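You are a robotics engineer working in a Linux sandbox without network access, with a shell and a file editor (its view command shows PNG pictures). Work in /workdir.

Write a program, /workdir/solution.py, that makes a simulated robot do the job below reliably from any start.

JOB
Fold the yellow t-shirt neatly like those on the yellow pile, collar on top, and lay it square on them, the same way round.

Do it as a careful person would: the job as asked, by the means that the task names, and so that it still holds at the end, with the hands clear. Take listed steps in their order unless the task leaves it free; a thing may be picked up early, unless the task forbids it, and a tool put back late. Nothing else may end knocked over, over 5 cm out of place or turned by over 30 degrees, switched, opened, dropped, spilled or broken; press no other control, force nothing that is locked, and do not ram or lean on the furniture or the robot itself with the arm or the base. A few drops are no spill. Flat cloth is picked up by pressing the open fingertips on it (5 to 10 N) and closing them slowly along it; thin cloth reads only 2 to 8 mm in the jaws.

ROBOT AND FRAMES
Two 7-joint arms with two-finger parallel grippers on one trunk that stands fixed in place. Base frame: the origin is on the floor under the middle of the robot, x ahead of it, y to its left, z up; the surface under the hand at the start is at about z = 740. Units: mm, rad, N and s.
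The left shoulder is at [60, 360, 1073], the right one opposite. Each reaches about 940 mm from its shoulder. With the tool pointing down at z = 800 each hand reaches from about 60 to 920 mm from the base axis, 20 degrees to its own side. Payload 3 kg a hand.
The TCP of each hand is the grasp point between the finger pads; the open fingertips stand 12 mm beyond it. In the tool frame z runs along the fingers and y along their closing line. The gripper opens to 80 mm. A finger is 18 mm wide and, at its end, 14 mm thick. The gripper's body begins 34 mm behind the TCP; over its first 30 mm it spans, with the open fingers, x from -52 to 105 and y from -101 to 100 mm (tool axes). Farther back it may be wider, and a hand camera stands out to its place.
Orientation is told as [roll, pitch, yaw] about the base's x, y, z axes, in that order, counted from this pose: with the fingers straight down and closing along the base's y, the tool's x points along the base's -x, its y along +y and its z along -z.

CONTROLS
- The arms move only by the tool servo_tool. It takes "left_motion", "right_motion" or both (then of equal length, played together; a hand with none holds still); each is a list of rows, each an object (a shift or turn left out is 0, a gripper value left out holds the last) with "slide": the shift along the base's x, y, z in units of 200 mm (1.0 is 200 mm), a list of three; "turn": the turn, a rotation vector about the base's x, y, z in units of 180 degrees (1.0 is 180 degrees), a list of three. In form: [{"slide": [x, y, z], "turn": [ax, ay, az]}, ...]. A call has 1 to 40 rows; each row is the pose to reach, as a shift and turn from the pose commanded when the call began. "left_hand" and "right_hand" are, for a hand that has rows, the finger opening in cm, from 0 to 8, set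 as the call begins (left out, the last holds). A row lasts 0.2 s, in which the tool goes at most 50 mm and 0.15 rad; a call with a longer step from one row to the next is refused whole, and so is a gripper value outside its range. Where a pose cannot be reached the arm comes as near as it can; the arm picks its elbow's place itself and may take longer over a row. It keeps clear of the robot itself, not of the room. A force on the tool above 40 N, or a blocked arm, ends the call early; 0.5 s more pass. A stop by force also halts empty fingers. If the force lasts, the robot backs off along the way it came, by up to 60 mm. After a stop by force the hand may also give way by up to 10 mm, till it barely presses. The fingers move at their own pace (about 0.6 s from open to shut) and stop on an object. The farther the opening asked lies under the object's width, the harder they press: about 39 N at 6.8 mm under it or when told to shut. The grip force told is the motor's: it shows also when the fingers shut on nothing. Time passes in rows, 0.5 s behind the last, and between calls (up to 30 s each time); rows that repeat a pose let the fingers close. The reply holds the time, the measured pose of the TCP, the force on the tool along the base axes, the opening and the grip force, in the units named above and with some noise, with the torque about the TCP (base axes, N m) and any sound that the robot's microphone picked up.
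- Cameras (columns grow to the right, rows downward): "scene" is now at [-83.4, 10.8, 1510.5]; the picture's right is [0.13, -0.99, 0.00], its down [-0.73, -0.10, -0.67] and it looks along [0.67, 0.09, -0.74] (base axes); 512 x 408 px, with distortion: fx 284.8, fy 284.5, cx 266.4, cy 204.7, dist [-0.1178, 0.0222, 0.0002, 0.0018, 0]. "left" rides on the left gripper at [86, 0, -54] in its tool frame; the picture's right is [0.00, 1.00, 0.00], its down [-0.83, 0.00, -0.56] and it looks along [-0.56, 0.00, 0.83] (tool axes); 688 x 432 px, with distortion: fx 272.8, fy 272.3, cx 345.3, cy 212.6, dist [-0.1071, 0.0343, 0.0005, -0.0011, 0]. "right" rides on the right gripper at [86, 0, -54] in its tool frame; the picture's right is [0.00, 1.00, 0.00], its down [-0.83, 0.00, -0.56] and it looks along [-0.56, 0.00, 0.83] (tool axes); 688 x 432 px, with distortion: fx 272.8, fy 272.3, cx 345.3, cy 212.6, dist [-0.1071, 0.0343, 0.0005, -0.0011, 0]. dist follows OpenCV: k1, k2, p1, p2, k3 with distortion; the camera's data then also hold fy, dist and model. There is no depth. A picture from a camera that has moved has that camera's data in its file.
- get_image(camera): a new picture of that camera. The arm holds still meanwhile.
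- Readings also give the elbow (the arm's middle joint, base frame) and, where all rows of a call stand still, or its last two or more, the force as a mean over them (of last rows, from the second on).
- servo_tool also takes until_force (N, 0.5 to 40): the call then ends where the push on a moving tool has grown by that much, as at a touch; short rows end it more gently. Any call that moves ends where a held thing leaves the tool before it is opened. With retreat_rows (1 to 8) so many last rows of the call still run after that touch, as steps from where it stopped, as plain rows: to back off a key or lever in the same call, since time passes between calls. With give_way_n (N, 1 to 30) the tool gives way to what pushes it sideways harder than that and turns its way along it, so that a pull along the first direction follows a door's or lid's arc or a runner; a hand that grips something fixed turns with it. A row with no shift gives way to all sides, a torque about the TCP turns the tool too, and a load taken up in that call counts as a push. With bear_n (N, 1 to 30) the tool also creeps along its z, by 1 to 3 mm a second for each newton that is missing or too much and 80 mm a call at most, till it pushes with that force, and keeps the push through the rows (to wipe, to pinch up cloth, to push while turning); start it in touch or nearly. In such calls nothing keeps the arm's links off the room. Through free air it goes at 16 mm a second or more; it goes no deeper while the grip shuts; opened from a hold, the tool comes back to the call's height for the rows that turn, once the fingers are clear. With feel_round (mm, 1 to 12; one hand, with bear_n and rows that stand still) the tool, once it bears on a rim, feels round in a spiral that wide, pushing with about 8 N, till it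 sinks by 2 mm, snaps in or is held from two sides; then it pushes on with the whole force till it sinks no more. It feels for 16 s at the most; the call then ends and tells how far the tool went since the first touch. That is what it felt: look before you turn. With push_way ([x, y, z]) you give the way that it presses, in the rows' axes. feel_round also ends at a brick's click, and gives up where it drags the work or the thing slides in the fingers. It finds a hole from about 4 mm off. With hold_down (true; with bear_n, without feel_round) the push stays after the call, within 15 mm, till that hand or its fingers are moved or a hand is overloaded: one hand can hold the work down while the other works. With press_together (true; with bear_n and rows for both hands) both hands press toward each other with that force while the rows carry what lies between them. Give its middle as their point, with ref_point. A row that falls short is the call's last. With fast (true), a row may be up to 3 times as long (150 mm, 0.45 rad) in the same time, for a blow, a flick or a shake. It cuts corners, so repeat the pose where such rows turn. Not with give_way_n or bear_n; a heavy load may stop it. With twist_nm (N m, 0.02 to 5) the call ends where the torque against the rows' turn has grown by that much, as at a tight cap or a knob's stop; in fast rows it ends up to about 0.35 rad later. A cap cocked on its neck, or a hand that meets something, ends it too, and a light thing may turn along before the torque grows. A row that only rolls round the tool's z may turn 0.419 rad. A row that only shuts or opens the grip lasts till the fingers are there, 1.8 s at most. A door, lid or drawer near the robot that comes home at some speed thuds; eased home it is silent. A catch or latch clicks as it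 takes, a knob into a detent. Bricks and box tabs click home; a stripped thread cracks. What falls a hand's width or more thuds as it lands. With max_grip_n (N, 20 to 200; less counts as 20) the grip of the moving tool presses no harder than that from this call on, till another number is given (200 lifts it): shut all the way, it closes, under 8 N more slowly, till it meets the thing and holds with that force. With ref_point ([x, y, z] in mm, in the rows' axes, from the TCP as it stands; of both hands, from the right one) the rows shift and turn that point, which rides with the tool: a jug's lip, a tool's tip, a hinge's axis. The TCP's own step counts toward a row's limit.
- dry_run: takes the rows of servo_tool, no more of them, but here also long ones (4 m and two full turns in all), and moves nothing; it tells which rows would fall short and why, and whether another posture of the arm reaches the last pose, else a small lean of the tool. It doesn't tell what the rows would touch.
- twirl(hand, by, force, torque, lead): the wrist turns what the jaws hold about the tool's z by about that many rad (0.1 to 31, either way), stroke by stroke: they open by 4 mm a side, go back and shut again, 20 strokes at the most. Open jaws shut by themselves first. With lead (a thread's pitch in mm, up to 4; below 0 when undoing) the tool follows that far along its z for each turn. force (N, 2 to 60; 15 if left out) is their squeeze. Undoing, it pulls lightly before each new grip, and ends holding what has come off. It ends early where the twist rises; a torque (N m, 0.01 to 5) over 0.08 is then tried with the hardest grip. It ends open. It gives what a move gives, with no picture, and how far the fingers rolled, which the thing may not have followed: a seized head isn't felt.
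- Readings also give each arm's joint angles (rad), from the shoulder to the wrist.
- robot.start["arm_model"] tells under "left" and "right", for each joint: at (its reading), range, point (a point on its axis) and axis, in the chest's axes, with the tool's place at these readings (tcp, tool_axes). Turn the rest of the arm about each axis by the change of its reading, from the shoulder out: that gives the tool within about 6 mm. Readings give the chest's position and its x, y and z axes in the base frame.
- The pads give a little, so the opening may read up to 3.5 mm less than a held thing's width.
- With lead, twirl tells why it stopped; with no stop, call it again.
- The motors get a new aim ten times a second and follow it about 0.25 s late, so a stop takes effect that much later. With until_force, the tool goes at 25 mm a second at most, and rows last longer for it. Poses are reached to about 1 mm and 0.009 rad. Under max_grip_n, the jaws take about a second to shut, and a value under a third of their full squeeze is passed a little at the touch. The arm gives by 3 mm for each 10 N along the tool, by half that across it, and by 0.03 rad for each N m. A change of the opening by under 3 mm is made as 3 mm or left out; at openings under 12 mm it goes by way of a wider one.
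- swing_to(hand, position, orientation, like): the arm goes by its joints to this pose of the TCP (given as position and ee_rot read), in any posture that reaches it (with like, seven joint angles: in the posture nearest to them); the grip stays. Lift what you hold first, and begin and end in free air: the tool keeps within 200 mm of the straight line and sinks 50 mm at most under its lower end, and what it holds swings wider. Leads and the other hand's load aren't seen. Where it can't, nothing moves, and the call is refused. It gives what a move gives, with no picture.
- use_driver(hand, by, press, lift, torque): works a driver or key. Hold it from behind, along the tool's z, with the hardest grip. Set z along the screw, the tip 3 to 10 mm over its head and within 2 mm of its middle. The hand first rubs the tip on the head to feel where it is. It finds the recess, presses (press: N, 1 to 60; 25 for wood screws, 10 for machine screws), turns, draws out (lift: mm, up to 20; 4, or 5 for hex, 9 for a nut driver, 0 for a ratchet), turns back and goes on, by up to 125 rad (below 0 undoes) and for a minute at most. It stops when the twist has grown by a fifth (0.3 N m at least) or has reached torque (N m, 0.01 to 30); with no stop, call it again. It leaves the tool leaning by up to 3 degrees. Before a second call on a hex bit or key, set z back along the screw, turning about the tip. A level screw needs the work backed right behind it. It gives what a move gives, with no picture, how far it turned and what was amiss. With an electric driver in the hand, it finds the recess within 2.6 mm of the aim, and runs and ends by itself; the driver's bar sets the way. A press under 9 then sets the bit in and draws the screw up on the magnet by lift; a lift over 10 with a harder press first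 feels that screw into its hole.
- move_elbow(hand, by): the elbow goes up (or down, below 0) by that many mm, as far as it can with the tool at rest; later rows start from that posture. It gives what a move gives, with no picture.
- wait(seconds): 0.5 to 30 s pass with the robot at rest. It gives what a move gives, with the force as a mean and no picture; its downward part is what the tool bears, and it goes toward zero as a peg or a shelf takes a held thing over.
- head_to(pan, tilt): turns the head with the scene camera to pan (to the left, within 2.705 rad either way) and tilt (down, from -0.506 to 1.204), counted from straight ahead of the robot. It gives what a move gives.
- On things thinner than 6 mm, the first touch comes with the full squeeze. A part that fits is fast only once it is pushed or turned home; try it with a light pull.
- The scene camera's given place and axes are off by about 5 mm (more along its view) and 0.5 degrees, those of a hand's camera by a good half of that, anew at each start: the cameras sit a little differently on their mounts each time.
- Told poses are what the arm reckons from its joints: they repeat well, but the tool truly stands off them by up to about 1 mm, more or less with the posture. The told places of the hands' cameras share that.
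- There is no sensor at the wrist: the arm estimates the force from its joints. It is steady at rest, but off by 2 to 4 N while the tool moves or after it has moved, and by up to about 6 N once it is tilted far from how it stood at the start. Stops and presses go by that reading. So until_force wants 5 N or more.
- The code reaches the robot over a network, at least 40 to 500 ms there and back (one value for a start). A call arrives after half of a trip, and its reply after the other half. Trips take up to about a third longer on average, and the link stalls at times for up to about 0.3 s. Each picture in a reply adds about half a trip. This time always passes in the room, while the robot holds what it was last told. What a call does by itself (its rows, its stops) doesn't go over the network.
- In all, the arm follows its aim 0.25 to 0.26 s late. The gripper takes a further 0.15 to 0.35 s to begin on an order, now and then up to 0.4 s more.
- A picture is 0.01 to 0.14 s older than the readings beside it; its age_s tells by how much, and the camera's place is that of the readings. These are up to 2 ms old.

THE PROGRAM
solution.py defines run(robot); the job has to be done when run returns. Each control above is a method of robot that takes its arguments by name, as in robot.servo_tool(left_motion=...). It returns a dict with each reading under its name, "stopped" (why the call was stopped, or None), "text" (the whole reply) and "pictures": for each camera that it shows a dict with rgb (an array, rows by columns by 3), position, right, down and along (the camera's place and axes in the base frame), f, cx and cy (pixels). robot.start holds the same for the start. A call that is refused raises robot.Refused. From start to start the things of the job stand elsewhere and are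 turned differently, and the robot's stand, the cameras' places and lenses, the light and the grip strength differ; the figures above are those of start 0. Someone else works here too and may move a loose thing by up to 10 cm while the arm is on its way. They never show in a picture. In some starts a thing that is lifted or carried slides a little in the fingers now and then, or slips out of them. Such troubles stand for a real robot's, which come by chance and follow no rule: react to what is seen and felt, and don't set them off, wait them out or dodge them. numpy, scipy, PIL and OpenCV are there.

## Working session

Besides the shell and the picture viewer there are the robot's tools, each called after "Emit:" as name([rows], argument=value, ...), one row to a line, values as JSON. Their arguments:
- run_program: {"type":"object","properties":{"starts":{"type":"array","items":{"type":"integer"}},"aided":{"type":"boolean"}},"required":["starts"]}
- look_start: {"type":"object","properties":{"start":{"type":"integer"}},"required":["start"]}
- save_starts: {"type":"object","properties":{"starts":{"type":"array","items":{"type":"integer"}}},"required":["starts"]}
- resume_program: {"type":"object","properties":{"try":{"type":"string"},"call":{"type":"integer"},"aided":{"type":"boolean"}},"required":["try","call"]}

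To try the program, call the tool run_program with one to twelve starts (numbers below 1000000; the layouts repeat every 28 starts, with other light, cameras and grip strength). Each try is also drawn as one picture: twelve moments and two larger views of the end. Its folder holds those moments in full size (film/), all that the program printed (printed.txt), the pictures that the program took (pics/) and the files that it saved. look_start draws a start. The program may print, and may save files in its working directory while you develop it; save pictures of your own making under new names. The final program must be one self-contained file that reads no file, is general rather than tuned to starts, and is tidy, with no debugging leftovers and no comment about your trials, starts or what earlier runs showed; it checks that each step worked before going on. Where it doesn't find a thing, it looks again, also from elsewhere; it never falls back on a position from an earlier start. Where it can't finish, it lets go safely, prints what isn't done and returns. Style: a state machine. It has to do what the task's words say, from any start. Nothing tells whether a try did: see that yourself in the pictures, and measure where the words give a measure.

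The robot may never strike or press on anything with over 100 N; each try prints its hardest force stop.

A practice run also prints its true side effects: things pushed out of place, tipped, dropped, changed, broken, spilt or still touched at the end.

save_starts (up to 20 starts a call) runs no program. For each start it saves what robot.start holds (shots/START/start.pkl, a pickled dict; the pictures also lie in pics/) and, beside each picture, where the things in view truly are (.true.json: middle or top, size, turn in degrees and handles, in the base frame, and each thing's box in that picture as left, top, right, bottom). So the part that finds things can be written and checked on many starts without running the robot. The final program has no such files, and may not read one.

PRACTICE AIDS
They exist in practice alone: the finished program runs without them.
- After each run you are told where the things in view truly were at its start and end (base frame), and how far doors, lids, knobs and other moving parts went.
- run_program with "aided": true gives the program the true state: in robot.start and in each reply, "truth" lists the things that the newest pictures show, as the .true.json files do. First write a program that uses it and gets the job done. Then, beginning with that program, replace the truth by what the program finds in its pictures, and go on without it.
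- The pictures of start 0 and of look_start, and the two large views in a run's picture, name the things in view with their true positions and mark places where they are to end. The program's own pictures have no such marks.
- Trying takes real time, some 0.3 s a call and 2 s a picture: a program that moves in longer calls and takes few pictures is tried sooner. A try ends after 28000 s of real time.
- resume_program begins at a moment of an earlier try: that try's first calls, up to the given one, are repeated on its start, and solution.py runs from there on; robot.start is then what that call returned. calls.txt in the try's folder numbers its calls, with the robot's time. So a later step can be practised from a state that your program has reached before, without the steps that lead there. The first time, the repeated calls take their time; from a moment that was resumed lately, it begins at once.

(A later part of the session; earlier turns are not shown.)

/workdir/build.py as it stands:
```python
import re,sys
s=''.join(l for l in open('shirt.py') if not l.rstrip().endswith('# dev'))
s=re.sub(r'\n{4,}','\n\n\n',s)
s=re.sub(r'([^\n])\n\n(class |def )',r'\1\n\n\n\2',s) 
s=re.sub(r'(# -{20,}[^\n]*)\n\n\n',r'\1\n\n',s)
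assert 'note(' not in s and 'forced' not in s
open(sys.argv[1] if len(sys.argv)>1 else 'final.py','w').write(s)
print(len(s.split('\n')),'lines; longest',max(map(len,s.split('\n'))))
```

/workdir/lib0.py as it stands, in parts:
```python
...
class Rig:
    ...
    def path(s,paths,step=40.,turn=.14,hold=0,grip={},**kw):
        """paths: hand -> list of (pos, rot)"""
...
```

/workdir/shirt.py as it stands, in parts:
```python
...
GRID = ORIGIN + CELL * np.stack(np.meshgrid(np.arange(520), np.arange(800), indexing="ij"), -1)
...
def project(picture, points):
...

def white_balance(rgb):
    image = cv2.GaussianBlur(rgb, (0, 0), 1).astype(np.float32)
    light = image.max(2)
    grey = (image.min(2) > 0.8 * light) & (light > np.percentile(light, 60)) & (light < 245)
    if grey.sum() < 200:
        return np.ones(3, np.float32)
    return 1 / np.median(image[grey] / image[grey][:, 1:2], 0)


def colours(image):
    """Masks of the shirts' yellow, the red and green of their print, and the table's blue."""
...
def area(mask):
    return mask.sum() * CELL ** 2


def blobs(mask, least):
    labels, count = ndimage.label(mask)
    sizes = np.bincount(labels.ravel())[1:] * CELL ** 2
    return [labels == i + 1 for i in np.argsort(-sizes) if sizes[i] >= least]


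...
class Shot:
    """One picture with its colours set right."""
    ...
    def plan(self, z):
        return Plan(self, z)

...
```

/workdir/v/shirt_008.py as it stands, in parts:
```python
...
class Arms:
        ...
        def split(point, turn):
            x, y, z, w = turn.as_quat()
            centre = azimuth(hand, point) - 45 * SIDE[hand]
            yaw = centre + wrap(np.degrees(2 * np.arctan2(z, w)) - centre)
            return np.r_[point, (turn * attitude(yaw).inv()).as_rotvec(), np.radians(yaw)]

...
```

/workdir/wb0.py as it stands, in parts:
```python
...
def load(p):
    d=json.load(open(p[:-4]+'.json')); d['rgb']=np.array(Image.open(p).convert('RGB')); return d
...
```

View /workdir/v/wb0.png

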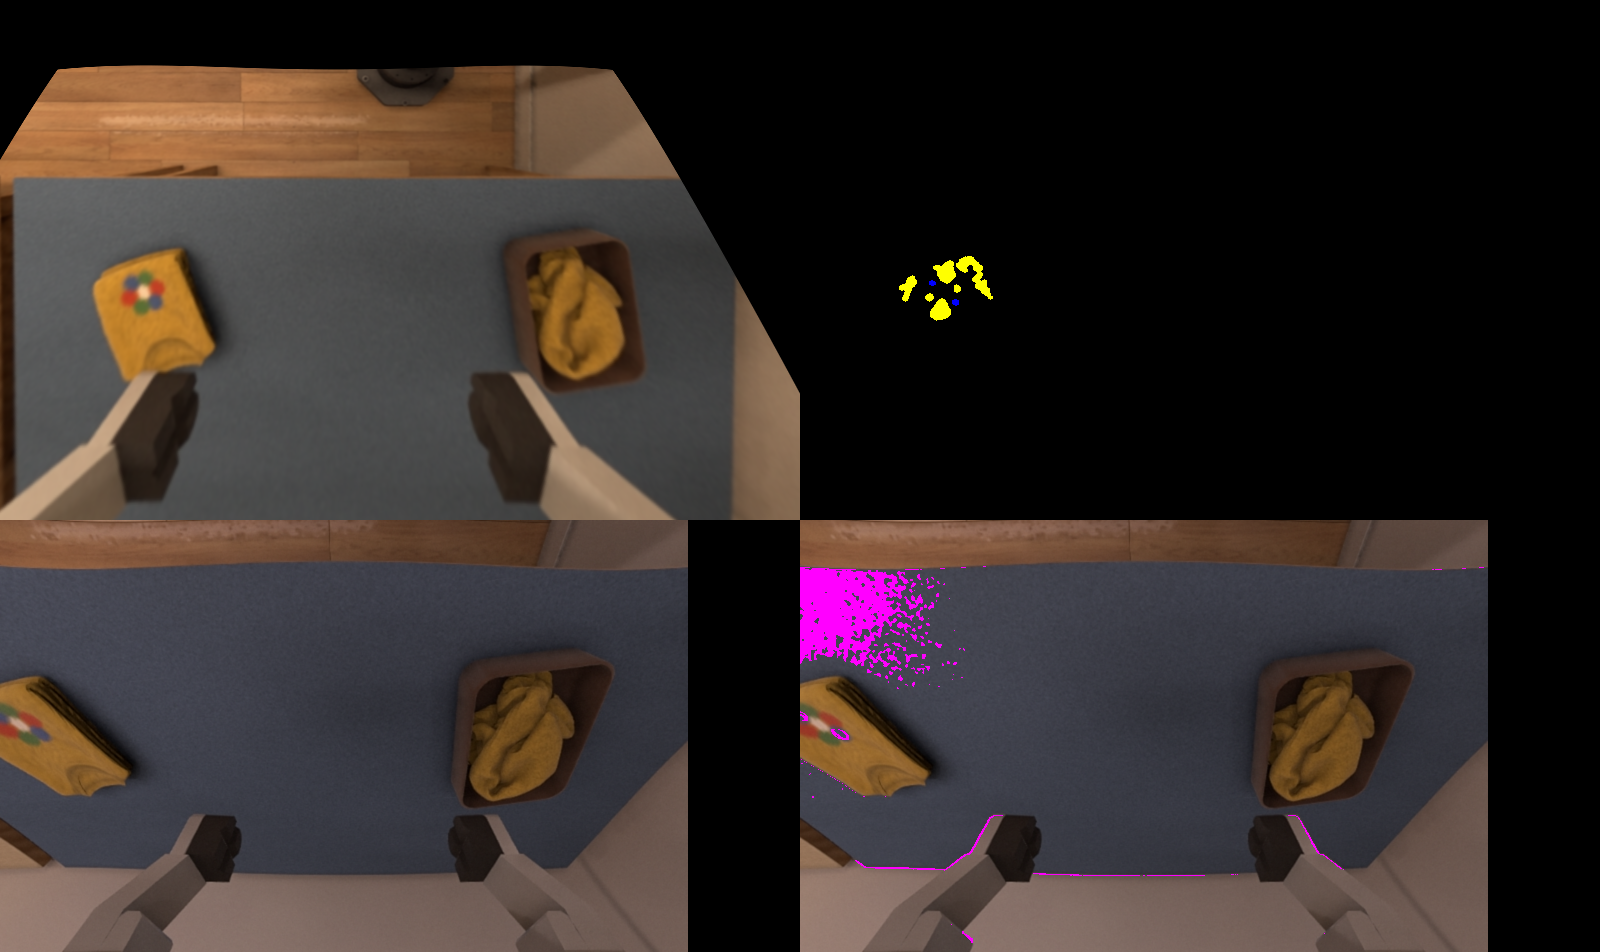

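```bash
cd /workdir && grep -n '"scene"\|\.shot(\|colours(' solution.py; ls shots | tr '\n' ' '; echo; ls runs | wc -l; ls runs | tr '\n' ' '; ls shots/$(ls shots | head -1); ls shots/$(ls shots | head -1)/pics; nproc; sed -n 150,160p shirt.py
```

```text
175:def colours(image):
242:        yellow, red, green, _ = colours(self.image)
266:        yellow, red, green, blue = (m & self.seen for m in colours(self.image))
649:        return self.shot(hand)
692:        sheet = sheet[self.shot("scene").shows_cloth(sheet, pile)]
701:            cloud = cloud[self.shot(hand).shows_cloth(cloud, pile)]
702:        cloud = cloud[self.shot("scene").shows_cloth(cloud, pile)]
967:        plan = self.shot("right").plan(TABLE)
978:        self.measure_pile(self.shot("right"), pile)
979:        shot = self.shot("left")
1054:        points = GRID[self.shirt_in(self.shot("scene").plan(TABLE + 8))]
0 1 10 11 12 13 14 140 143 146 148 15 150 151 154 155 157 16 160 161 163 164 165 166 167 169 17 170 172 173 18 19 2 20 21 22 23 24 25 26 27 3 4 5 6 7 8 9 
173
003_start0 004_start1 004_start2 004_start7 005_start1 005_start10 005_start12 005_start15 005_start17 005_start18 005_start20 005_start24 005_start27 005_start6 005_start8 005_start9 006_start0 006_start1 006_start10 006_start11 006_start2 006_start3 006_start4 006_start5 006_start6 006_start7 006_start8 006_start9 007_start0 007_start13 007_start14 007_start16 007_start19 007_start21 007_start22 007_start25 007_start26 007_start3 007_start6 007_start7 008_start0 008_start1 008_start10 008_start12 008_start15 008_start17 008_start18 008_start20 008_start24 008_start27 008_start6 008_start8 009_start0 009_start13 009_start14 009_start16 009_start19 009_start21 009_start22 009_start26 009_start3 009_start6 009_start7 009_start9 010_start0 010_start13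 010_start16 010_start19 010_start26 010_start6 011_start0 011_start1 011_start10 011_start15 011_start17 011_start18 011_start19 011_start22 011_start24 011_start6 011_start8 011_start9 012_start17 013_start8 014_start11 014_start12 014_start13 014_start14 014_start16 014_start18 014_start2 014_start22 014_start3 014_start4 014_start5 014_start7 015_start1 015_start12 015_start13 015_start16 015_start18 015_start19 015_start2 015_start22 015_start4 015_start5 015_start7 015_start9 017_start140 017_start143 017_start146 017_start148 017_start150 017_start151 017_start154 017_start155 017_start160 017_start161 017_start163 017_start166 018_start154 018_start155 018_start157 018_start161 018_start163 018_start164 018_start165 018_start167 018_start169 018_start170 018_start172 018_start173 019_start1000 019_start1001 019_start1002 019_start1003 019_start1004 019_start1005 019_start1006 019_start1007 019_start1008 019_start1009 019_start1010 019_start1011 020_start154 020_start155 020_start157 020_start161 020_start163 020_start164 020_start165 020_start167 020_start169 020_start170 020_start172 020_start173 021_start173 022_start1012 022_start1013 022_start1014 022_start1015 022_start1016 022_start1017 022_start1018 022_start1019 022_start1020 022_start1021 022_start1022 022_start1023 023_start1024 023_start1025 023_start1026 023_start1027 pics
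start.pkl
000_left.json
000_left.png
000_left.true.json
000_right.json
000_right.png
000_right.true.json
000_scene.json
000_scene.png
000_scene.true.json
2
    return point, next((leaned for leaned in turns if extension(hand, point, leaned) < 711), turn)


# ---------------------------------------------------------------- pictures

def project(picture, points):
    rel = np.asarray(points, float) - picture["position"]
    depth = rel @ np.asarray(picture["along"])
    x = rel @ np.asarray(picture["right"]) / np.maximum(depth, 1e-3)
    y = rel @ np.asarray(picture["down"]) / np.maximum(depth, 1e-3)
    k1, k2, p1, p2, k3 = picture["dist"]
```

Emit:
save_starts(starts=[2000,2001,2002,2003,2004,2005,2006,2007,2008,2009,2010,2011,2012,2013,2014,2015,2016,2017,2018,2019])

```text
shots/2000: start.pkl, pics/000_scene.true.json, pics/000_right.true.json, pics/000_left.true.json
shots/2001: start.pkl, pics/000_scene.true.json, pics/000_right.true.json, pics/000_left.true.json
shots/2002: start.pkl, pics/000_scene.true.json, pics/000_right.true.json, pics/000_left.true.json
shots/2003: start.pkl, pics/000_scene.true.json, pics/000_right.true.json, pics/000_left.true.json
shots/2004: start.pkl, pics/000_scene.true.json, pics/000_right.true.json, pics/000_left.true.json
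shots/2005: start.pkl, pics/000_scene.true.json, pics/000_right.true.json, pics/000_left.true.json
shots/2006: start.pkl, pics/000_scene.true.json, pics/000_right.true.json, pics/000_left.true.json
shots/2007: start.pkl, pics/000_scene.true.json, pics/000_right.true.json, pics/000_left.true.json
shots/2008: start.pkl, pics/000_scene.true.json, pics/000_right.true.json, pics/000_left.true.json
shots/2009: start.pkl, pics/000_scene.true.json, pics/000_right.true.json, pics/000_left.true.json
shots/2010: start.pkl, pics/000_scene.true.json, pics/000_right.true.json, pics/000_left.true.json
shots/2011: start.pkl, pics/000_scene.true.json, pics/000_right.true.json, pics/000_left.true.json
shots/2012: start.pkl, pics/000_scene.true.json, pics/000_right.true.json, pics/000_left.true.json
shots/2013: start.pkl, pics/000_scene.true.json, pics/000_right.true.json, pics/000_left.true.json
shots/2014: start.pkl, pics/000_scene.true.json, pics/000_right.true.json, pics/000_left.true.json
shots/2015: start.pkl, pics/000_scene.true.json, pics/000_right.true.json, pics/000_left.true.json
shots/2016: start.pkl, pics/000_scene.true.json, pics/000_right.true.json, pics/000_left.true.json
shots/2017: start.pkl, pics/000_scene.true.json, pics/000_right.true.json, pics/000_left.true.json
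shots/2018: start.pkl, pics/000_scene.true.json, pics/000_right.true.json, pics/000_left.true.json
shots/2019: start.pkl, pics/000_scene.true.json, pics/000_right.true.json, pics/000_left.true.json
```

Emit:
save_starts(starts=[2020,2021,2022,2023,2024,2025,2026,2027,2028,2029,2030,2031,2032,2033,2034,2035,2036,2037,2038,2039])

```text
shots/2020: start.pkl, pics/000_scene.true.json, pics/000_right.true.json, pics/000_left.true.json
shots/2021: start.pkl, pics/000_scene.true.json, pics/000_right.true.json, pics/000_left.true.json
shots/2022: start.pkl, pics/000_scene.true.json, pics/000_right.true.json, pics/000_left.true.json
shots/2023: start.pkl, pics/000_scene.true.json, pics/000_right.true.json, pics/000_left.true.json
shots/2024: start.pkl, pics/000_scene.true.json, pics/000_right.true.json, pics/000_left.true.json
shots/2025: start.pkl, pics/000_scene.true.json, pics/000_right.true.json, pics/000_left.true.json
shots/2026: start.pkl, pics/000_scene.true.json, pics/000_right.true.json, pics/000_left.true.json
shots/2027: start.pkl, pics/000_scene.true.json, pics/000_right.true.json, pics/000_left.true.json
shots/2028: start.pkl, pics/000_scene.true.json, pics/000_right.true.json, pics/000_left.true.json
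shots/2029: start.pkl, pics/000_scene.true.json, pics/000_right.true.json, pics/000_left.true.json
shots/2030: start.pkl, pics/000_scene.true.json, pics/000_right.true.json, pics/000_left.true.json
shots/2031: start.pkl, pics/000_scene.true.json, pics/000_right.true.json, pics/000_left.true.json
shots/2032: start.pkl, pics/000_scene.true.json, pics/000_right.true.json, pics/000_left.true.json
shots/2033: start.pkl, pics/000_scene.true.json, pics/000_right.true.json, pics/000_left.true.json
shots/2034: start.pkl, pics/000_scene.true.json, pics/000_right.true.json, pics/000_left.true.json
shots/2035: start.pkl, pics/000_scene.true.json, pics/000_right.true.json, pics/000_left.true.json
shots/2036: start.pkl, pics/000_scene.true.json, pics/000_right.true.json, pics/000_left.true.json
shots/2037: start.pkl, pics/000_scene.true.json, pics/000_right.true.json, pics/000_left.true.json
shots/2038: start.pkl, pics/000_scene.true.json, pics/000_right.true.json, pics/000_left.true.json
shots/2039: start.pkl, pics/000_scene.true.json, pics/000_right.true.json, pics/000_left.true.json
```

Emit:
save_starts(starts=[2040,2041,2042,2043,2044,2045,2046,2047,2048,2049,2050,2051,2052,2053,2054,2055,2056,2057,2058,2059])

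```text
shots/2040: start.pkl, pics/000_scene.true.json, pics/000_right.true.json, pics/000_left.true.json
shots/2041: start.pkl, pics/000_scene.true.json, pics/000_right.true.json, pics/000_left.true.json
shots/2042: start.pkl, pics/000_scene.true.json, pics/000_right.true.json, pics/000_left.true.json
shots/2043: start.pkl, pics/000_scene.true.json, pics/000_right.true.json, pics/000_left.true.json
shots/2044: start.pkl, pics/000_scene.true.json, pics/000_right.true.json, pics/000_left.true.json
shots/2045: start.pkl, pics/000_scene.true.json, pics/000_right.true.json, pics/000_left.true.json
shots/2046: start.pkl, pics/000_scene.true.json, pics/000_right.true.json, pics/000_left.true.json
shots/2047: start.pkl, pics/000_scene.true.json, pics/000_right.true.json, pics/000_left.true.json
shots/2048: start.pkl, pics/000_scene.true.json, pics/000_right.true.json, pics/000_left.true.json
shots/2049: start.pkl, pics/000_scene.true.json, pics/000_right.true.json, pics/000_left.true.json
shots/2050: start.pkl, pics/000_scene.true.json, pics/000_right.true.json, pics/000_left.true.json
shots/2051: start.pkl, pics/000_scene.true.json, pics/000_right.true.json, pics/000_left.true.json
shots/2052: start.pkl, pics/000_scene.true.json, pics/000_right.true.json, pics/000_left.true.json
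shots/2053: start.pkl, pics/000_scene.true.json, pics/000_right.true.json, pics/000_left.true.json
shots/2054: start.pkl, pics/000_scene.true.json, pics/000_right.true.json, pics/000_left.true.json
shots/2055: start.pkl, pics/000_scene.true.json, pics/000_right.true.json, pics/000_left.true.json
shots/2056: start.pkl, pics/000_scene.true.json, pics/000_right.true.json, pics/000_left.true.json
shots/2057: start.pkl, pics/000_scene.true.json, pics/000_right.true.json, pics/000_left.true.json
shots/2058: start.pkl, pics/000_scene.true.json, pics/000_right.true.json, pics/000_left.true.json
shots/2059: start.pkl, pics/000_scene.true.json, pics/000_right.true.json, pics/000_left.true.json
```

```bash
cd /workdir && python - <<'E'
import pickle,json
d=pickle.load(open('shots/2000/start.pkl','rb'))
print(d.keys()); print({k:v for k,v in d['pictures']['left'].items() if k!='rgb'})
print(open('shots/2000/pics/000_scene.true.json').read()[:1200])
E
cat > wb1.py <<'E'
import glob, os, json, numpy as np, cv2, solution_022 as S
from wb0 import load
def starts():
    seen={}
    for d in sorted(glob.glob('shots/*/pics'))+sorted(glob.glob('runs/0*_start*/pics')):
        n=int(d.split('/')[1].split('start')[-1])
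        if n not in seen and os.path.exists(d+'/000_left.png') and not d.startswith(('runs/012','runs/013','runs/021')): seen[n]=d
    return dict(sorted(seen.items()))
def ratios(px):
    px=px.astype(float); return np.median(px[:,0]/px[:,1]),np.median(px[:,2]/px[:,1])
def table_px(p):
    g=np.array([[x,y,740] for x in range(560,800,10) for y in range(-330,-60,10)],float)
    u,v=S.project(p,g); h,w=p['rgb'].shape[:2]
    ok=(u>0)&(v>0)&(u<w-1)&(v<(h-1 if w<600 else 290))
    im=cv2.GaussianBlur(p['rgb'],(0,0),1.5).astype(float)
    px=im[v[ok].astype(int),u[ok].astype(int)]
    if len(px)<20: return None
    r=px[:,2]/np.maximum(px[:,0],1)
    return px[r>=np.median(r)]
def yellow_px(p):
    im=cv2.GaussianBlur(p['rgb'],(0,0),1).astype(float)+1
    m=(im[...,2]/im[...,1]<0.5)&(im[...,1]>40)
    return im[m] if m.sum()>200 else None
if __name__=='__main__':
    rows=[]
    for n,d in starts().items():
        for c in ('scene','left','right'):
            p=load(d+'/000_%s.png'%c); g=S.white_balance(p['rgb']); t=table_px(p); y=yellow_px(p)
            def hs(px):
                if px is None: return (np.nan,np.nan)
                return tuple(cv2.cvtColor((np.median(px,0)*g/255).astype(np.float32)[None,None],cv2.COLOR_RGB2HSV)[0,0,:2])
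            rows.append((n,c,g[0],g[2],*hs(t),*hs(y)))
    for c in ('scene','left','right'):
        a=np.array([(r[0],*r[2:]) for r in rows if r[1]==c])
        print(c,len(a)); print(np.nanpercentile(a[:,1:],[0,2,10,50,90,98,100],axis=0).round(2))
        for r in a[(a[:,4]<0.28)|(a[:,5]<39)]: print('   ',r.round(2))
E
python wb1.py
```

```text
dict_keys(['stopped', 'text', 'time', 'left_position', 'left_ee_rot', 'left_wrist_force', 'left_ft_torque', 'left_finger_gap', 'left_grasp_force', 'left_joint angles', 'left_elbow', 'right_position', 'right_ee_rot', 'right_wrist_force', 'right_ft_torque', 'right_finger_gap', 'right_grasp_force', 'right_joint angles', 'right_elbow', 'chest position', 'chest axes', 'head pan, tilt', 'pictures', 'arm_model'])
{'position': array([ 275.7,  550.8, 1116.3]), 'right': array([-0.0017,  1.    ,  0.    ]), 'down': array([0.8275, 0.0013, 0.5615]), 'along': array([ 0.5615,  0.001 , -0.8275]), 'f': 272.8, 'cx': 345.3, 'cy': 212.6, 'fy': 272.3, 'dist': array([-0.1071,  0.0343,  0.0005, -0.0011,  0.    ]), 'model': 'radial', 'age_s': 0.134}
{"time_s": 0.0, "things": [{"name": "yellow t-shirt", "centre": [548.0, 305.0, 778.0], "corners": [[657.0, 316.0, 771.0], [511.0, 396.0, 762.0], [426.0, 296.0, 747.0], [542.0, 223.0, 757.0]], "top_z": 847.0, "own_corners": [[531.0, 272.0, 746.0], [528.0, 331.0, 746.0], [500.0, 385.0, 746.0], [598.0, 272.0, 746.0]], "lies_open": 0.19, "neck": [548.0, 349.0, 792.0], "box": [225, 176, 274, 227]}, {"name": "felt basket", "centre": [539.0, 313.0, 770.0], "size": [190.0, 260.0, 60.0], "yaw": -77.0, "tilt": 0, "foot_top_z": [740.0, 800.0], "box": [215, 171, 279, 240]}]}
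scene 136
[[  0.87   0.89 211.72   0.35  42.4    0.59]
 [  0.91   0.91 212.28   0.36  42.56   0.6 ]
 [  0.93   0.94 212.8    0.36  42.89   0.61]
 [  0.97   0.99 213.85   0.37  43.35   0.62]
 [  1.01   1.04 214.76   0.38  43.97   0.63]
 [  1.04   1.07 215.19   0.39  44.73   0.64]
 [  1.06   1.09 215.55   0.4   45.1    0.65]]
left 136
[[  0.86   0.92 212.53   0.32  42.11   0.61]
 [  0.89   0.93 213.14   0.36  42.48   0.61]
 [  0.92   0.95 213.49   0.37  43.18   0.62]
 [  0.96   1.01 214.32   0.38  43.83   0.63]
 [  1.     1.07 215.07   0.39  44.45   0.64]
 [  1.02   1.09 215.8    0.4   44.7    0.65]
 [  1.02   1.12 216.1    0.4   44.87   0.68]]
right 136
[[8.7000e-01 8.6000e-01 2.1213e+02 1.0000e-02 3.4540e+01 6.1000e-01]
 [9.1000e-01 9.0000e-01 2.1283e+02 3.5000e-01 4.2260e+01 6.1000e-01]
 [9.3000e-01 9.3000e-01 2.1318e+02 3.6000e-01 4.2620e+01 6.2000e-01]
 [9.8000e-01 9.9000e-01 2.1400e+02 3.7000e-01 4.3210e+01 6.3000e-01]
 [1.0300e+00 1.0400e+00 2.1491e+02 3.8000e-01 4.3760e+01 6.4000e-01]
 [1.0800e+00 1.0700e+00 2.1544e+02 3.9000e-01 4.4160e+01 6.5000e-01]
 [1.1200e+00 1.1000e+00 2.2590e+02 3.9000e-01 4.4320e+01 7.7000e-01]]
    [1.024e+03 1.010e+00 8.600e-01 2.259e+02 1.000e-02 3.454e+01 7.700e-01]
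```

```bash
cd /workdir && cat > wb2.py <<'E'
import numpy as np, cv2, solution_022 as S
from wb0 import load
from wb1 import starts, table_px, yellow_px
np.set_printoptions(suppress=True,linewidth=150)
def make(q):
    def wb(rgb):
        image = cv2.GaussianBlur(rgb, (0, 0), 1).astype(np.float32)
        image = image[image.max(2) < 245]
        pale = image[image.min(1) >= np.percentile(image.min(1), q)]
        return 1 / np.median(pale / pale[:, 1:2], 0)
    return wb
def hs(px,g):
    if px is None: return (np.nan,np.nan)
    return tuple(cv2.cvtColor((np.median(px,0)*g/255).astype(np.float32)[None,None],cv2.COLOR_RGB2HSV)[0,0,:2])
if __name__=='__main__':
    data=[]
    for n,d in starts().items():
        for c in ('scene','left','right'):
            p=load(d+'/000_%s.png'%c); data.append((n,c,p['rgb'],table_px(p),yellow_px(p)))
    for name,wb in [('old',S.white_balance),('q80',make(80)),('q90',make(90)),('q95',make(95))]:
        print('=====',name)
        for cast in ([1,1,1],[1.12,1,.88],[.88,1,1.12]):
            cast=np.array(cast); rows=[]
            for n,c,rgb,t,y in data:
                g=wb(np.clip(rgb*cast,0,255).astype(np.uint8))*cast
                rows.append((c=='scene',*hs(t,g),*hs(y,g),*np.abs(g/S.white_balance(rgb)-1)[[0,2]],n))
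            a=np.array(rows,float)
            for sc in (1,0):
                b=a[a[:,0]==sc]
                print(cast,'scene' if sc else 'hands','tab hue %.0f-%.0f sat %.2f-%.2f  yel hue %.1f-%.1f sat %.2f-%.2f'%tuple(f(b[:,i]) for i in range(1,5) for f in (np.nanmin,np.nanmax)),
                  'vs old med',np.median(b[:,5:7],0).round(3),'p99',np.percentile(b[:,5:7],99,axis=0).round(3),'bad',int(((b[:,2]<.25)|(b[:,3]<39)).sum()))
E
python wb2.py
```

```text
===== old
[1 1 1] scene tab hue 212-216 sat 0.35-0.40  yel hue 42.4-45.1 sat 0.59-0.65 vs old med [0. 0.] p99 [0. 0.] bad 0
[1 1 1] hands tab hue 212-226 sat 0.01-0.40  yel hue 34.5-44.9 sat 0.61-0.77 vs old med [0. 0.] p99 [0. 0.] bad 1
[1.12 1.   0.88] scene tab hue 195-265 sat 0.05-0.39  yel hue 31.3-44.1 sat 0.62-0.75 vs old med [0.028 0.021] p99 [0.258 0.184] bad 64
[1.12 1.   0.88] hands tab hue 2-336 sat 0.00-0.40  yel hue 30.6-44.3 sat 0.62-0.80 vs old med [0.063 0.062] p99 [0.263 0.209] bad 135
[0.88 1.   1.12] scene tab hue 213-221 sat 0.35-0.58  yel hue 42.2-59.3 sat 0.46-0.65 vs old med [0.005 0.017] p99 [0.164 0.247] bad 0
[0.88 1.   1.12] hands tab hue 213-220 sat 0.35-0.60  yel hue 42.0-65.9 sat 0.46-0.65 vs old med [0.006 0.01 ] p99 [0.184 0.241] bad 0
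===== q80
[1 1 1] scene tab hue 212-215 sat 0.34-0.39  yel hue 42.1-44.9 sat 0.60-0.65 vs old med [0.005 0.009] p99 [0.009 0.018] bad 0
[1 1 1] hands tab hue 212-216 sat 0.35-0.40  yel hue 42.0-44.9 sat 0.60-0.66 vs old med [0.001 0.001] p99 [0.022 0.023] bad 0
[1.12 1.   0.88] scene tab hue 212-216 sat 0.35-0.39  yel hue 42.0-44.8 sat 0.59-0.65 vs old med [0.007 0.005] p99 [0.012 0.013] bad 0
[1.12 1.   0.88] hands tab hue 213-217 sat 0.35-0.40  yel hue 41.7-44.3 sat 0.61-0.66 vs old med [0.006 0.003] p99 [0.018 0.028] bad 0
[0.88 1.   1.12] scene tab hue 212-216 sat 0.35-0.39  yel hue 42.0-44.8 sat 0.59-0.65 vs old med [0.008 0.006] p99 [0.012 0.013] bad 0
[0.88 1.   1.12] hands tab hue 213-217 sat 0.35-0.40  yel hue 41.6-44.8 sat 0.60-0.66 vs old med [0.006 0.003] p99 [0.018 0.026] bad 0
===== q90
[1 1 1] scene tab hue 211-215 sat 0.34-0.39  yel hue 41.9-44.7 sat 0.60-0.66 vs old med [0.008 0.013] p99 [0.015 0.024] bad 0
[1 1 1] hands tab hue 212-216 sat 0.34-0.40  yel hue 41.8-44.3 sat 0.61-0.66 vs old med [0.007 0.006] p99 [0.021 0.024] bad 0
[1.12 1.   0.88] scene tab hue 212-215 sat 0.34-0.38  yel hue 41.8-44.7 sat 0.60-0.66 vs old med [0.01  0.009] p99 [0.018 0.019] bad 0
[1.12 1.   0.88] hands tab hue 213-216 sat 0.34-0.40  yel hue 41.4-44.0 sat 0.61-0.66 vs old med [0.01  0.004] p99 [0.022 0.024] bad 0
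[0.88 1.   1.12] scene tab hue 212-215 sat 0.34-0.38  yel hue 41.8-44.7 sat 0.60-0.66 vs old med [0.011 0.01 ] p99 [0.018 0.02 ] bad 0
[0.88 1.   1.12] hands tab hue 213-217 sat 0.34-0.51  yel hue 41.5-52.6 sat 0.53-0.66 vs old med [0.008 0.004] p99 [0.023 0.032] bad 0
===== q95
[1 1 1] scene tab hue 211-216 sat 0.33-0.38  yel hue 41.7-44.7 sat 0.61-0.66 vs old med [0.01  0.014] p99 [0.019 0.025] bad 0
[1 1 1] hands tab hue 212-216 sat 0.33-0.40  yel hue 41.8-44.3 sat 0.61-0.66 vs old med [0.009 0.008] p99 [0.025 0.025] bad 0
[1.12 1.   0.88] scene tab hue 212-215 sat 0.34-0.38  yel hue 41.7-44.6 sat 0.60-0.66 vs old med [0.011 0.011] p99 [0.02  0.022] bad 0
[1.12 1.   0.88] hands tab hue 212-216 sat 0.33-0.40  yel hue 41.4-43.8 sat 0.61-0.66 vs old med [0.013 0.008] p99 [0.027 0.024] bad 0
[0.88 1.   1.12] scene tab hue 212-215 sat 0.34-0.38  yel hue 41.6-44.6 sat 0.60-0.66 vs old med [0.012 0.012] p99 [0.02  0.022] bad 0
[0.88 1.   1.12] hands tab hue 213-217 sat 0.33-0.50  yel hue 41.6-52.0 sat 0.53-0.66 vs old med [0.01  0.007] p99 [0.027 0.032] bad 0
```

```bash
cd /workdir && python - <<'E'
s=open('shirt.py').read()
old=s[s.index('def white_balance(rgb):'):s.index('def colours(image):')]
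new='''def white_balance(rgb):
    """Gains that turn the palest fifth of the picture (wall, arms, fingers) grey, whatever the colour cast."""
    pixels = cv2.GaussianBlur(rgb, (0, 0), 1).astype(np.float32).reshape(-1, 3)
    pixels = pixels[pixels.max(1) < 245]
    pale = pixels[pixels.min(1) >= np.percentile(pixels.min(1), 80)]
    return 1 / np.median(pale / pale[:, 1:2], 0)


'''
open('shirt.py','w').write(s.replace(old,new))
E
python build.py final.py && diff final.py solution_022.py
cat > wb3.py <<'E'
import glob, numpy as np, cv2, final as S
from wb0 import load
np.set_printoptions(suppress=True,linewidth=150)
rows=[]
for d in sorted(glob.glob('runs/02[23]_start*/pics')+glob.glob('runs/019_start*/pics')):
    g={c:S.white_balance(load(d+'/000_%s.png'%c)['rgb']) for c in ('scene','left','right')}
    for f in sorted(glob.glob(d+'/*.png')):
        c=f.split('_')[-1][:-4]; p=load(f); sh=S.Shot(p,g[c],c!='scene')
        h,s,v=cv2.split(cv2.cvtColor(sh.image,cv2.COLOR_RGB2HSV)); im=sh.image+1e-3
        y=(im[...,2]/im[...,1]<0.45)&(v>0.15)&(h>28)&(h<75); t=(h>170)&(h<270)&(s>0.08)
        rows.append((f,np.median(h[y]) if y.sum()>1500 else np.nan,np.median(s[y]) if y.sum()>1500 else np.nan,np.median(h[t]) if t.sum()>8000 else np.nan,np.median(s[t]) if t.sum()>8000 else np.nan))
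a=np.array([r[1:] for r in rows]); print(len(a),'pictures: yellow hue, sat; table hue, sat'); print(np.nanpercentile(a,[0,1,10,50,90,99,100],axis=0).round(2))
for r in rows:
    if r[1]<39 or r[4]<0.25: print(r[0],np.round(r[1:],2))
r='runs/023_start1024/pics/'; g=S.white_balance(load(r+'000_right.png')['rgb']); print(g,g.dtype)
for f in sorted(glob.glob(r+'*_right.png'))[1:4]:
    pl=S.Shot(load(f),g,True).plan(740)
    print(f,'table',[S.area(m) for m in S.blobs(pl.table,100000)],'cloth',[(S.GRID[m].mean(0).round(),S.area(m)) for m in S.blobs(pl.cloth,8000)])
E
python wb3.py
```

```text
1389 lines; longest 118
167,171c167,172
<     """Gains that turn the palest fifth of the picture (wall, arms, fingers) grey, whatever the colour cast."""
<     pixels = cv2.GaussianBlur(rgb, (0, 0), 1).astype(np.float32).reshape(-1, 3)
<     pixels = pixels[pixels.max(1) < 245]
<     pale = pixels[pixels.min(1) >= np.percentile(pixels.min(1), 80)]
<     return 1 / np.median(pale / pale[:, 1:2], 0)
---
>     image = cv2.GaussianBlur(rgb, (0, 0), 1).astype(np.float32)
>     light = image.max(2)
>     grey = (image.min(2) > 0.8 * light) & (light > np.percentile(light, 60)) & (light < 245)
>     if grey.sum() < 200:
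>         return np.ones(3, np.float32)
>     return 1 / np.median(image[grey] / image[grey][:, 1:2], 0)
1244 pictures: yellow hue, sat; table hue, sat
[[ 41.34   0.62 188.36   0.12]
 [ 42.25   0.63 208.27   0.13]
 [ 42.89   0.64 213.38   0.21]
 [ 43.37   0.65 214.15   0.36]
 [ 44.1    0.67 215.39   0.37]
 [ 44.89   0.69 217.73   0.38]
 [ 45.4    0.72 218.88   0.45]]
runs/019_start1000/pics/019_right.png [ 42.84   0.68 213.04   0.13]
runs/019_start1000/pics/043_left.png [ 43.28   0.7  214.78   0.22]
runs/019_start1000/pics/045_left.png [ 43.25   0.71 215.03   0.22]
runs/019_start1000/pics/057_right.png [ 43.03   0.68 215.79   0.18]
runs/019_start1000/pics/059_right.png [ 43.22   0.67 216.02   0.19]
runs/019_start1001/pics/019_right.png [ 41.34   0.68 212.74   0.13]
runs/019_start1001/pics/044_left.png [ 43.67   0.65 218.41   0.13]
runs/019_start1001/pics/046_left.png [ 43.68   0.65 217.75   0.15]
runs/019_start1001/pics/057_right.png [ 43.41   0.64 218.51   0.15]
runs/019_start1001/pics/059_right.png [ 42.91   0.65 218.88   0.15]
runs/019_start1001/pics/068_right.png [ 43.44   0.64 218.39   0.14]
runs/019_start1001/pics/070_right.png [ 43.19   0.64 218.79   0.14]
runs/019_start1001/pics/080_left.png [ 43.39   0.66 216.79   0.21]
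runs/019_start1001/pics/082_left.png [ 43.31   0.67 218.1    0.18]
runs/019_start1002/pics/020_right.png [ 42.02   0.68 210.73   0.13]
runs/019_start1002/pics/022_right.png [ 42.28   0.66 203.74   0.17]
runs/019_start1002/pics/045_left.png [ 44.17   0.65 215.45   0.22]
runs/019_start1002/pics/047_left.png [ 44.23   0.64 215.72   0.23]
runs/019_start1002/pics/059_right.png [ 43.19   0.66 214.06   0.22]
runs/019_start1002/pics/061_right.png [ 43.17   0.66 214.08   0.23]
runs/019_start1003/pics/019_right.png [ 42.86   0.67 211.23   0.12]
runs/019_start1003/pics/044_left.png [ 43.4    0.69 215.17   0.25]
runs/019_start1003/pics/056_right.png [ 43.07   0.67 214.68   0.22]
runs/019_start1003/pics/058_right.png [ 43.67   0.66 214.36   0.24]
runs/019_start1004/pics/045_left.png [ 43.7    0.68 215.06   0.16]
runs/019_start1004/pics/047_left.png [ 43.77   0.68 215.09   0.17]
runs/019_start1004/pics/058_right.png [ 43.77   0.66 217.75   0.13]
runs/019_start1004/pics/060_right.png [ 43.92   0.65 217.68   0.13]
runs/019_start1004/pics/072_left.png [ 43.81   0.69 215.29   0.24]
runs/019_start1004/pics/225_left.png [ 43.69   0.69 215.24   0.2 ]
runs/019_start1004/pics/227_left.png [ 43.68   0.68 215.32   0.19]
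runs/019_start1004/pics/236_right.png [ 43.65   0.67 217.57   0.15]
runs/019_start1004/pics/238_right.png [ 43.58   0.66 217.69   0.16]
runs/019_start1004/pics/247_left.png [ 43.88   0.72 215.15   0.19]
runs/019_start1004/pics/249_left.png [ 43.62   0.71 215.28   0.19]
runs/019_start1004/pics/377_left.png [ 43.53   0.69 215.04   0.16]
runs/019_start1004/pics/379_left.png [ 43.45   0.69 215.06   0.17]
runs/019_start1004/pics/388_right.png [ 43.81   0.66 215.95   0.19]
runs/019_start1004/pics/390_right.png [ 43.76   0.67 216.28   0.19]
runs/019_start1005/pics/019_right.png [ 42.41   0.69 215.44   0.16]
runs/019_start1006/pics/020_right.png [ 42.32   0.66 209.47   0.17]
runs/019_start1006/pics/045_left.png [ 44.37   0.65 216.43   0.13]
runs/019_start1006/pics/047_left.png [ 44.27   0.65 215.59   0.19]
runs/019_start1006/pics/058_right.png [ 42.95   0.64 215.99   0.18]
runs/019_start1006/pics/060_right.png [ 43.05   0.64 214.85   0.24]
runs/019_start1006/pics/069_right.png [ 42.89   0.65 216.25   0.17]
runs/019_start1006/pics/071_right.png [ 42.98   0.64 214.49   0.25]
runs/019_start1007/pics/019_right.png [ 41.84   0.69 215.48   0.13]
runs/019_start1007/pics/021_right.png [ 42.29   0.66 213.91   0.18]
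runs/019_start1007/pics/100_left.png [ 43.16   0.66 215.69   0.22]
runs/019_start1007/pics/102_left.png [ 43.36   0.64 215.93   0.22]
runs/019_start1008/pics/020_right.png [ 42.6    0.69 216.78   0.16]
runs/019_start1008/pics/022_right.png [ 42.9    0.65 212.96   0.21]
runs/019_start1008/pics/056_right.png [ 42.99   0.68 215.99   0.25]
runs/019_start1009/pics/021_right.png [ 42.88   0.7  214.98   0.16]
runs/019_start1009/pics/023_right.png [ 43.41   0.66 214.75   0.17]
runs/019_start1009/pics/046_left.png [ 43.61   0.67 215.04   0.24]
runs/019_start1009/pics/059_right.png [ 42.97   0.7  214.47   0.23]
runs/019_start1009/pics/061_right.png [ 43.06   0.68 214.75   0.24]
runs/019_start1010/pics/019_right.png [ 42.44   0.7  216.86   0.15]
runs/019_start1010/pics/021_right.png [ 42.73   0.66 213.38   0.25]
runs/019_start1010/pics/043_left.png [ 44.29   0.66 216.09   0.21]
runs/019_start1010/pics/045_left.png [ 44.19   0.66 216.77   0.16]
runs/019_start1010/pics/054_left.png [ 44.25   0.67 216.11   0.21]
runs/019_start1010/pics/056_left.png [ 44.28   0.65 216.66   0.16]
runs/019_start1010/pics/067_right.png [ 42.86   0.66 217.03   0.17]
runs/019_start1010/pics/069_right.png [ 42.92   0.65 216.12   0.19]
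runs/019_start1011/pics/020_right.png [ 42.53   0.67 214.35   0.18]
runs/019_start1011/pics/044_left.png [ 43.89   0.67 215.79   0.24]
runs/019_start1011/pics/046_left.png [ 43.9    0.67 215.93   0.23]
runs/022_start1012/pics/020_right.png [ 42.72   0.68 211.61   0.13]
runs/022_start1012/pics/044_left.png [ 44.73   0.66 215.48   0.22]
runs/022_start1012/pics/046_left.png [ 44.58   0.68 214.91   0.23]
runs/022_start1012/pics/057_right.png [ 43.06   0.66 216.17   0.14]
runs/022_start1012/pics/059_right.png [ 43.35   0.64 213.06   0.2 ]
runs/022_start1012/pics/069_left.png [ 44.25   0.66 215.43   0.22]
runs/022_start1012/pics/071_left.png [ 44.43   0.65 214.97   0.23]
runs/022_start1012/pics/207_left.png [ 44.58   0.66 215.48   0.21]
runs/022_start1012/pics/209_left.png [ 44.57   0.68 214.93   0.23]
runs/022_start1012/pics/218_right.png [ 42.8    0.67 216.34   0.2 ]
runs/022_start1013/pics/020_right.png [ 43.58   0.65 213.73   0.16]
runs/022_start1013/pics/022_right.png [ 43.68   0.64 209.18   0.2 ]
runs/022_start1013/pics/045_left.png [ 43.69   0.66 216.28   0.24]
runs/022_start1013/pics/048_left.png [ 43.54   0.66 217.66   0.2 ]
runs/022_start1013/pics/211_left.png [ 42.7    0.68 216.84   0.14]
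runs/022_start1013/pics/213_left.png [ 43.14   0.68 217.46   0.16]
runs/022_start1013/pics/233_left.png [ 43.3    0.68 217.06   0.21]
runs/022_start1013/pics/235_left.png [ 43.47   0.66 218.4    0.17]
runs/022_start1013/pics/281_right.png [ 43.66   0.65 215.02   0.21]
runs/022_start1013/pics/283_right.png [ 43.89   0.64 214.98   0.23]
runs/022_start1013/pics/292_left.png [ 43.26   0.69 216.31   0.24]
runs/022_start1013/pics/294_left.png [ 43.27   0.68 217.77   0.19]
runs/022_start1014/pics/020_right.png [ 42.3    0.67 218.51   0.13]
runs/022_start1014/pics/022_right.png [ 42.48   0.66 218.61   0.15]
runs/022_start1014/pics/058_right.png [ 42.69   0.66 216.72   0.18]
runs/022_start1014/pics/060_right.png [ 42.83   0.66 217.06   0.19]
runs/022_start1015/pics/045_left.png [ 42.57   0.68 215.29   0.25]
runs/022_start1016/pics/022_right.png [ 42.52   0.66 214.64   0.15]
runs/022_start1016/pics/045_left.png [ 43.21   0.68 215.88   0.2 ]
runs/022_start1016/pics/047_left.png [ 43.57   0.66 215.73   0.22]
runs/022_start1017/pics/020_right.png [ 42.37   0.68 217.36   0.17]
runs/022_start1017/pics/022_right.png [ 42.39   0.67 216.29   0.19]
runs/022_start1017/pics/045_left.png [ 44.     0.65 217.36   0.18]
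runs/022_start1017/pics/047_left.png [ 44.12   0.65 216.27   0.19]
runs/022_start1017/pics/058_right.png [ 43.19   0.65 217.49   0.19]
runs/022_start1017/pics/203_left.png [ 43.61   0.65 215.71   0.12]
runs/022_start1017/pics/205_left.png [ 43.65   0.65 215.44   0.2 ]
runs/022_start1017/pics/214_right.png [ 42.58   0.68 218.26   0.16]
runs/022_start1017/pics/216_right.png [ 42.38   0.67 216.76   0.19]
runs/022_start1017/pics/225_left.png [ 43.96   0.65 217.31   0.17]
runs/022_start1017/pics/227_left.png [ 44.14   0.64 216.2    0.18]
runs/022_start1017/pics/236_right.png [ 42.89   0.66 217.37   0.19]
runs/022_start1017/pics/293_left.png [ 43.86   0.65 216.46   0.24]
runs/022_start1017/pics/304_right.png [ 43.17   0.65 217.22   0.22]
runs/022_start1017/pics/314_right.png [ 43.23   0.65 217.34   0.21]
runs/022_start1018/pics/019_right.png [ 42.52   0.67 213.98   0.12]
runs/022_start1018/pics/021_right.png [ 42.5    0.65 213.25   0.14]
runs/022_start1018/pics/043_left.png [ 43.82   0.67 215.49   0.23]
runs/022_start1018/pics/045_left.png [ 44.05   0.65 215.77   0.23]
runs/022_start1018/pics/055_right.png [ 43.27   0.65 214.49   0.2 ]
runs/022_start1018/pics/057_right.png [ 43.24   0.64 215.22   0.2 ]
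runs/022_start1019/pics/044_left.png [ 43.89   0.67 215.62   0.24]
runs/022_start1019/pics/046_left.png [ 44.07   0.66 216.     0.2 ]
runs/022_start1020/pics/046_left.png [ 44.09   0.65 214.8    0.22]
runs/022_start1021/pics/020_right.png [ 42.87   0.66 212.05   0.13]
runs/022_start1021/pics/022_right.png [ 43.08   0.65 211.1    0.2 ]
runs/022_start1021/pics/049_left.png [ 42.84   0.67 214.03   0.2 ]
runs/022_start1021/pics/052_left.png [ 43.35   0.68 214.29   0.22]
runs/022_start1021/pics/062_right.png [ 42.79   0.66 217.04   0.16]
runs/022_start1021/pics/064_right.png [ 43.05   0.65 217.02   0.16]
runs/022_start1022/pics/020_right.png [ 42.81   0.66 214.27   0.16]
runs/022_start1022/pics/045_left.png [ 43.74   0.67 215.72   0.22]
runs/022_start1022/pics/047_left.png [ 43.97   0.65 215.64   0.21]
runs/022_start1022/pics/058_right.png [ 43.17   0.65 215.77   0.19]
runs/022_start1022/pics/060_right.png [ 43.47   0.64 214.1    0.23]
runs/022_start1022/pics/120_left.png [ 44.11   0.65 215.48   0.25]
runs/022_start1022/pics/122_left.png [ 44.08   0.66 215.57   0.25]
runs/022_start1022/pics/132_right.png [ 43.4    0.66 215.28   0.22]
runs/022_start1022/pics/134_right.png [ 42.9    0.7  214.72   0.23]
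runs/022_start1023/pics/021_right.png [ 41.88   0.68 214.15   0.14]
runs/022_start1023/pics/023_right.png [ 42.14   0.66 213.27   0.21]
runs/022_start1023/pics/045_left.png [ 44.22   0.66 216.45   0.18]
runs/022_start1023/pics/047_left.png [ 44.17   0.67 216.86   0.18]
runs/022_start1023/pics/058_right.png [ 43.11   0.64 215.39   0.19]
runs/022_start1023/pics/060_right.png [ 43.15   0.64 214.53   0.22]
runs/022_start1023/pics/070_left.png [ 43.92   0.66 216.88   0.13]
runs/022_start1023/pics/072_left.png [ 44.69   0.65 216.49   0.15]
runs/022_start1023/pics/093_left.png [ 43.87   0.66 216.35   0.2 ]
runs/022_start1023/pics/095_left.png [ 43.82   0.66 216.8    0.19]
runs/022_start1023/pics/105_right.png [ 42.96   0.64 215.24   0.21]
runs/022_start1023/pics/107_right.png [ 43.12   0.64 214.57   0.22]
runs/022_start1023/pics/117_left.png [ 45.4    0.64 216.69   0.13]
runs/022_start1023/pics/119_left.png [ 44.1    0.66 216.35   0.16]
runs/022_start1023/pics/161_left.png [ 44.17   0.65 216.3    0.21]
runs/022_start1023/pics/163_left.png [ 44.01   0.66 216.7    0.19]
runs/022_start1023/pics/185_left.png [ 44.23   0.66 216.54   0.19]
runs/022_start1023/pics/187_left.png [ 44.45   0.65 216.83   0.18]
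runs/023_start1025/pics/022_right.png [ 42.69   0.65 207.82   0.16]
runs/023_start1025/pics/045_left.png [ 43.35   0.68 216.21   0.19]
runs/023_start1025/pics/047_left.png [ 43.42   0.67 216.76   0.18]
runs/023_start1025/pics/057_right.png [ 42.85   0.66 215.21   0.22]
runs/023_start1025/pics/059_right.png [ 42.95   0.65 215.83   0.22]
runs/023_start1025/pics/070_left.png [ 45.38   0.65 216.18   0.16]
runs/023_start1025/pics/080_left.png [ 44.15   0.67 215.94   0.14]
runs/023_start1025/pics/089_left.png [ 43.92   0.66 215.88   0.25]
runs/023_start1025/pics/091_left.png [ 43.94   0.66 216.53   0.21]
runs/023_start1025/pics/102_right.png [ 42.53   0.66 215.38   0.2 ]
runs/023_start1025/pics/104_right.png [ 42.27   0.66 216.06   0.2 ]
runs/023_start1025/pics/116_left.png [ 44.29   0.65 216.39   0.21]
runs/023_start1026/pics/059_right.png [ 43.06   0.66 214.96   0.2 ]
runs/023_start1027/pics/020_right.png [ 42.16   0.72 198.05   0.21]
runs/023_start1027/pics/044_left.png [ 44.17   0.66 215.23   0.21]
runs/023_start1027/pics/046_left.png [ 44.47   0.68 215.24   0.21]
runs/023_start1027/pics/057_right.png [ 43.24   0.69 217.19   0.18]
runs/023_start1027/pics/059_right.png [ 43.44   0.66 215.57   0.24]
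[0.82644624 1.         1.091954  ] float32
runs/023_start1024/pics/002_right.png table [np.float64(483384.0)] cloth [(array([ 727., -692.]), np.float64(42996.0)), (array([730., 150.]), np.float64(37796.0))]
runs/023_start1024/pics/010_right.png table [np.float64(543020.0)] cloth [(array([ 727., -693.]), np.float64(43248.0)), (array([723., 149.]), np.float64(36800.0))]
runs/023_start1024/pics/017_right.png table [np.float64(428712.0)] cloth [(array([732., 148.]), np.float64(37444.0)), (array([ 713., -693.]), np.float64(36860.0))]
```

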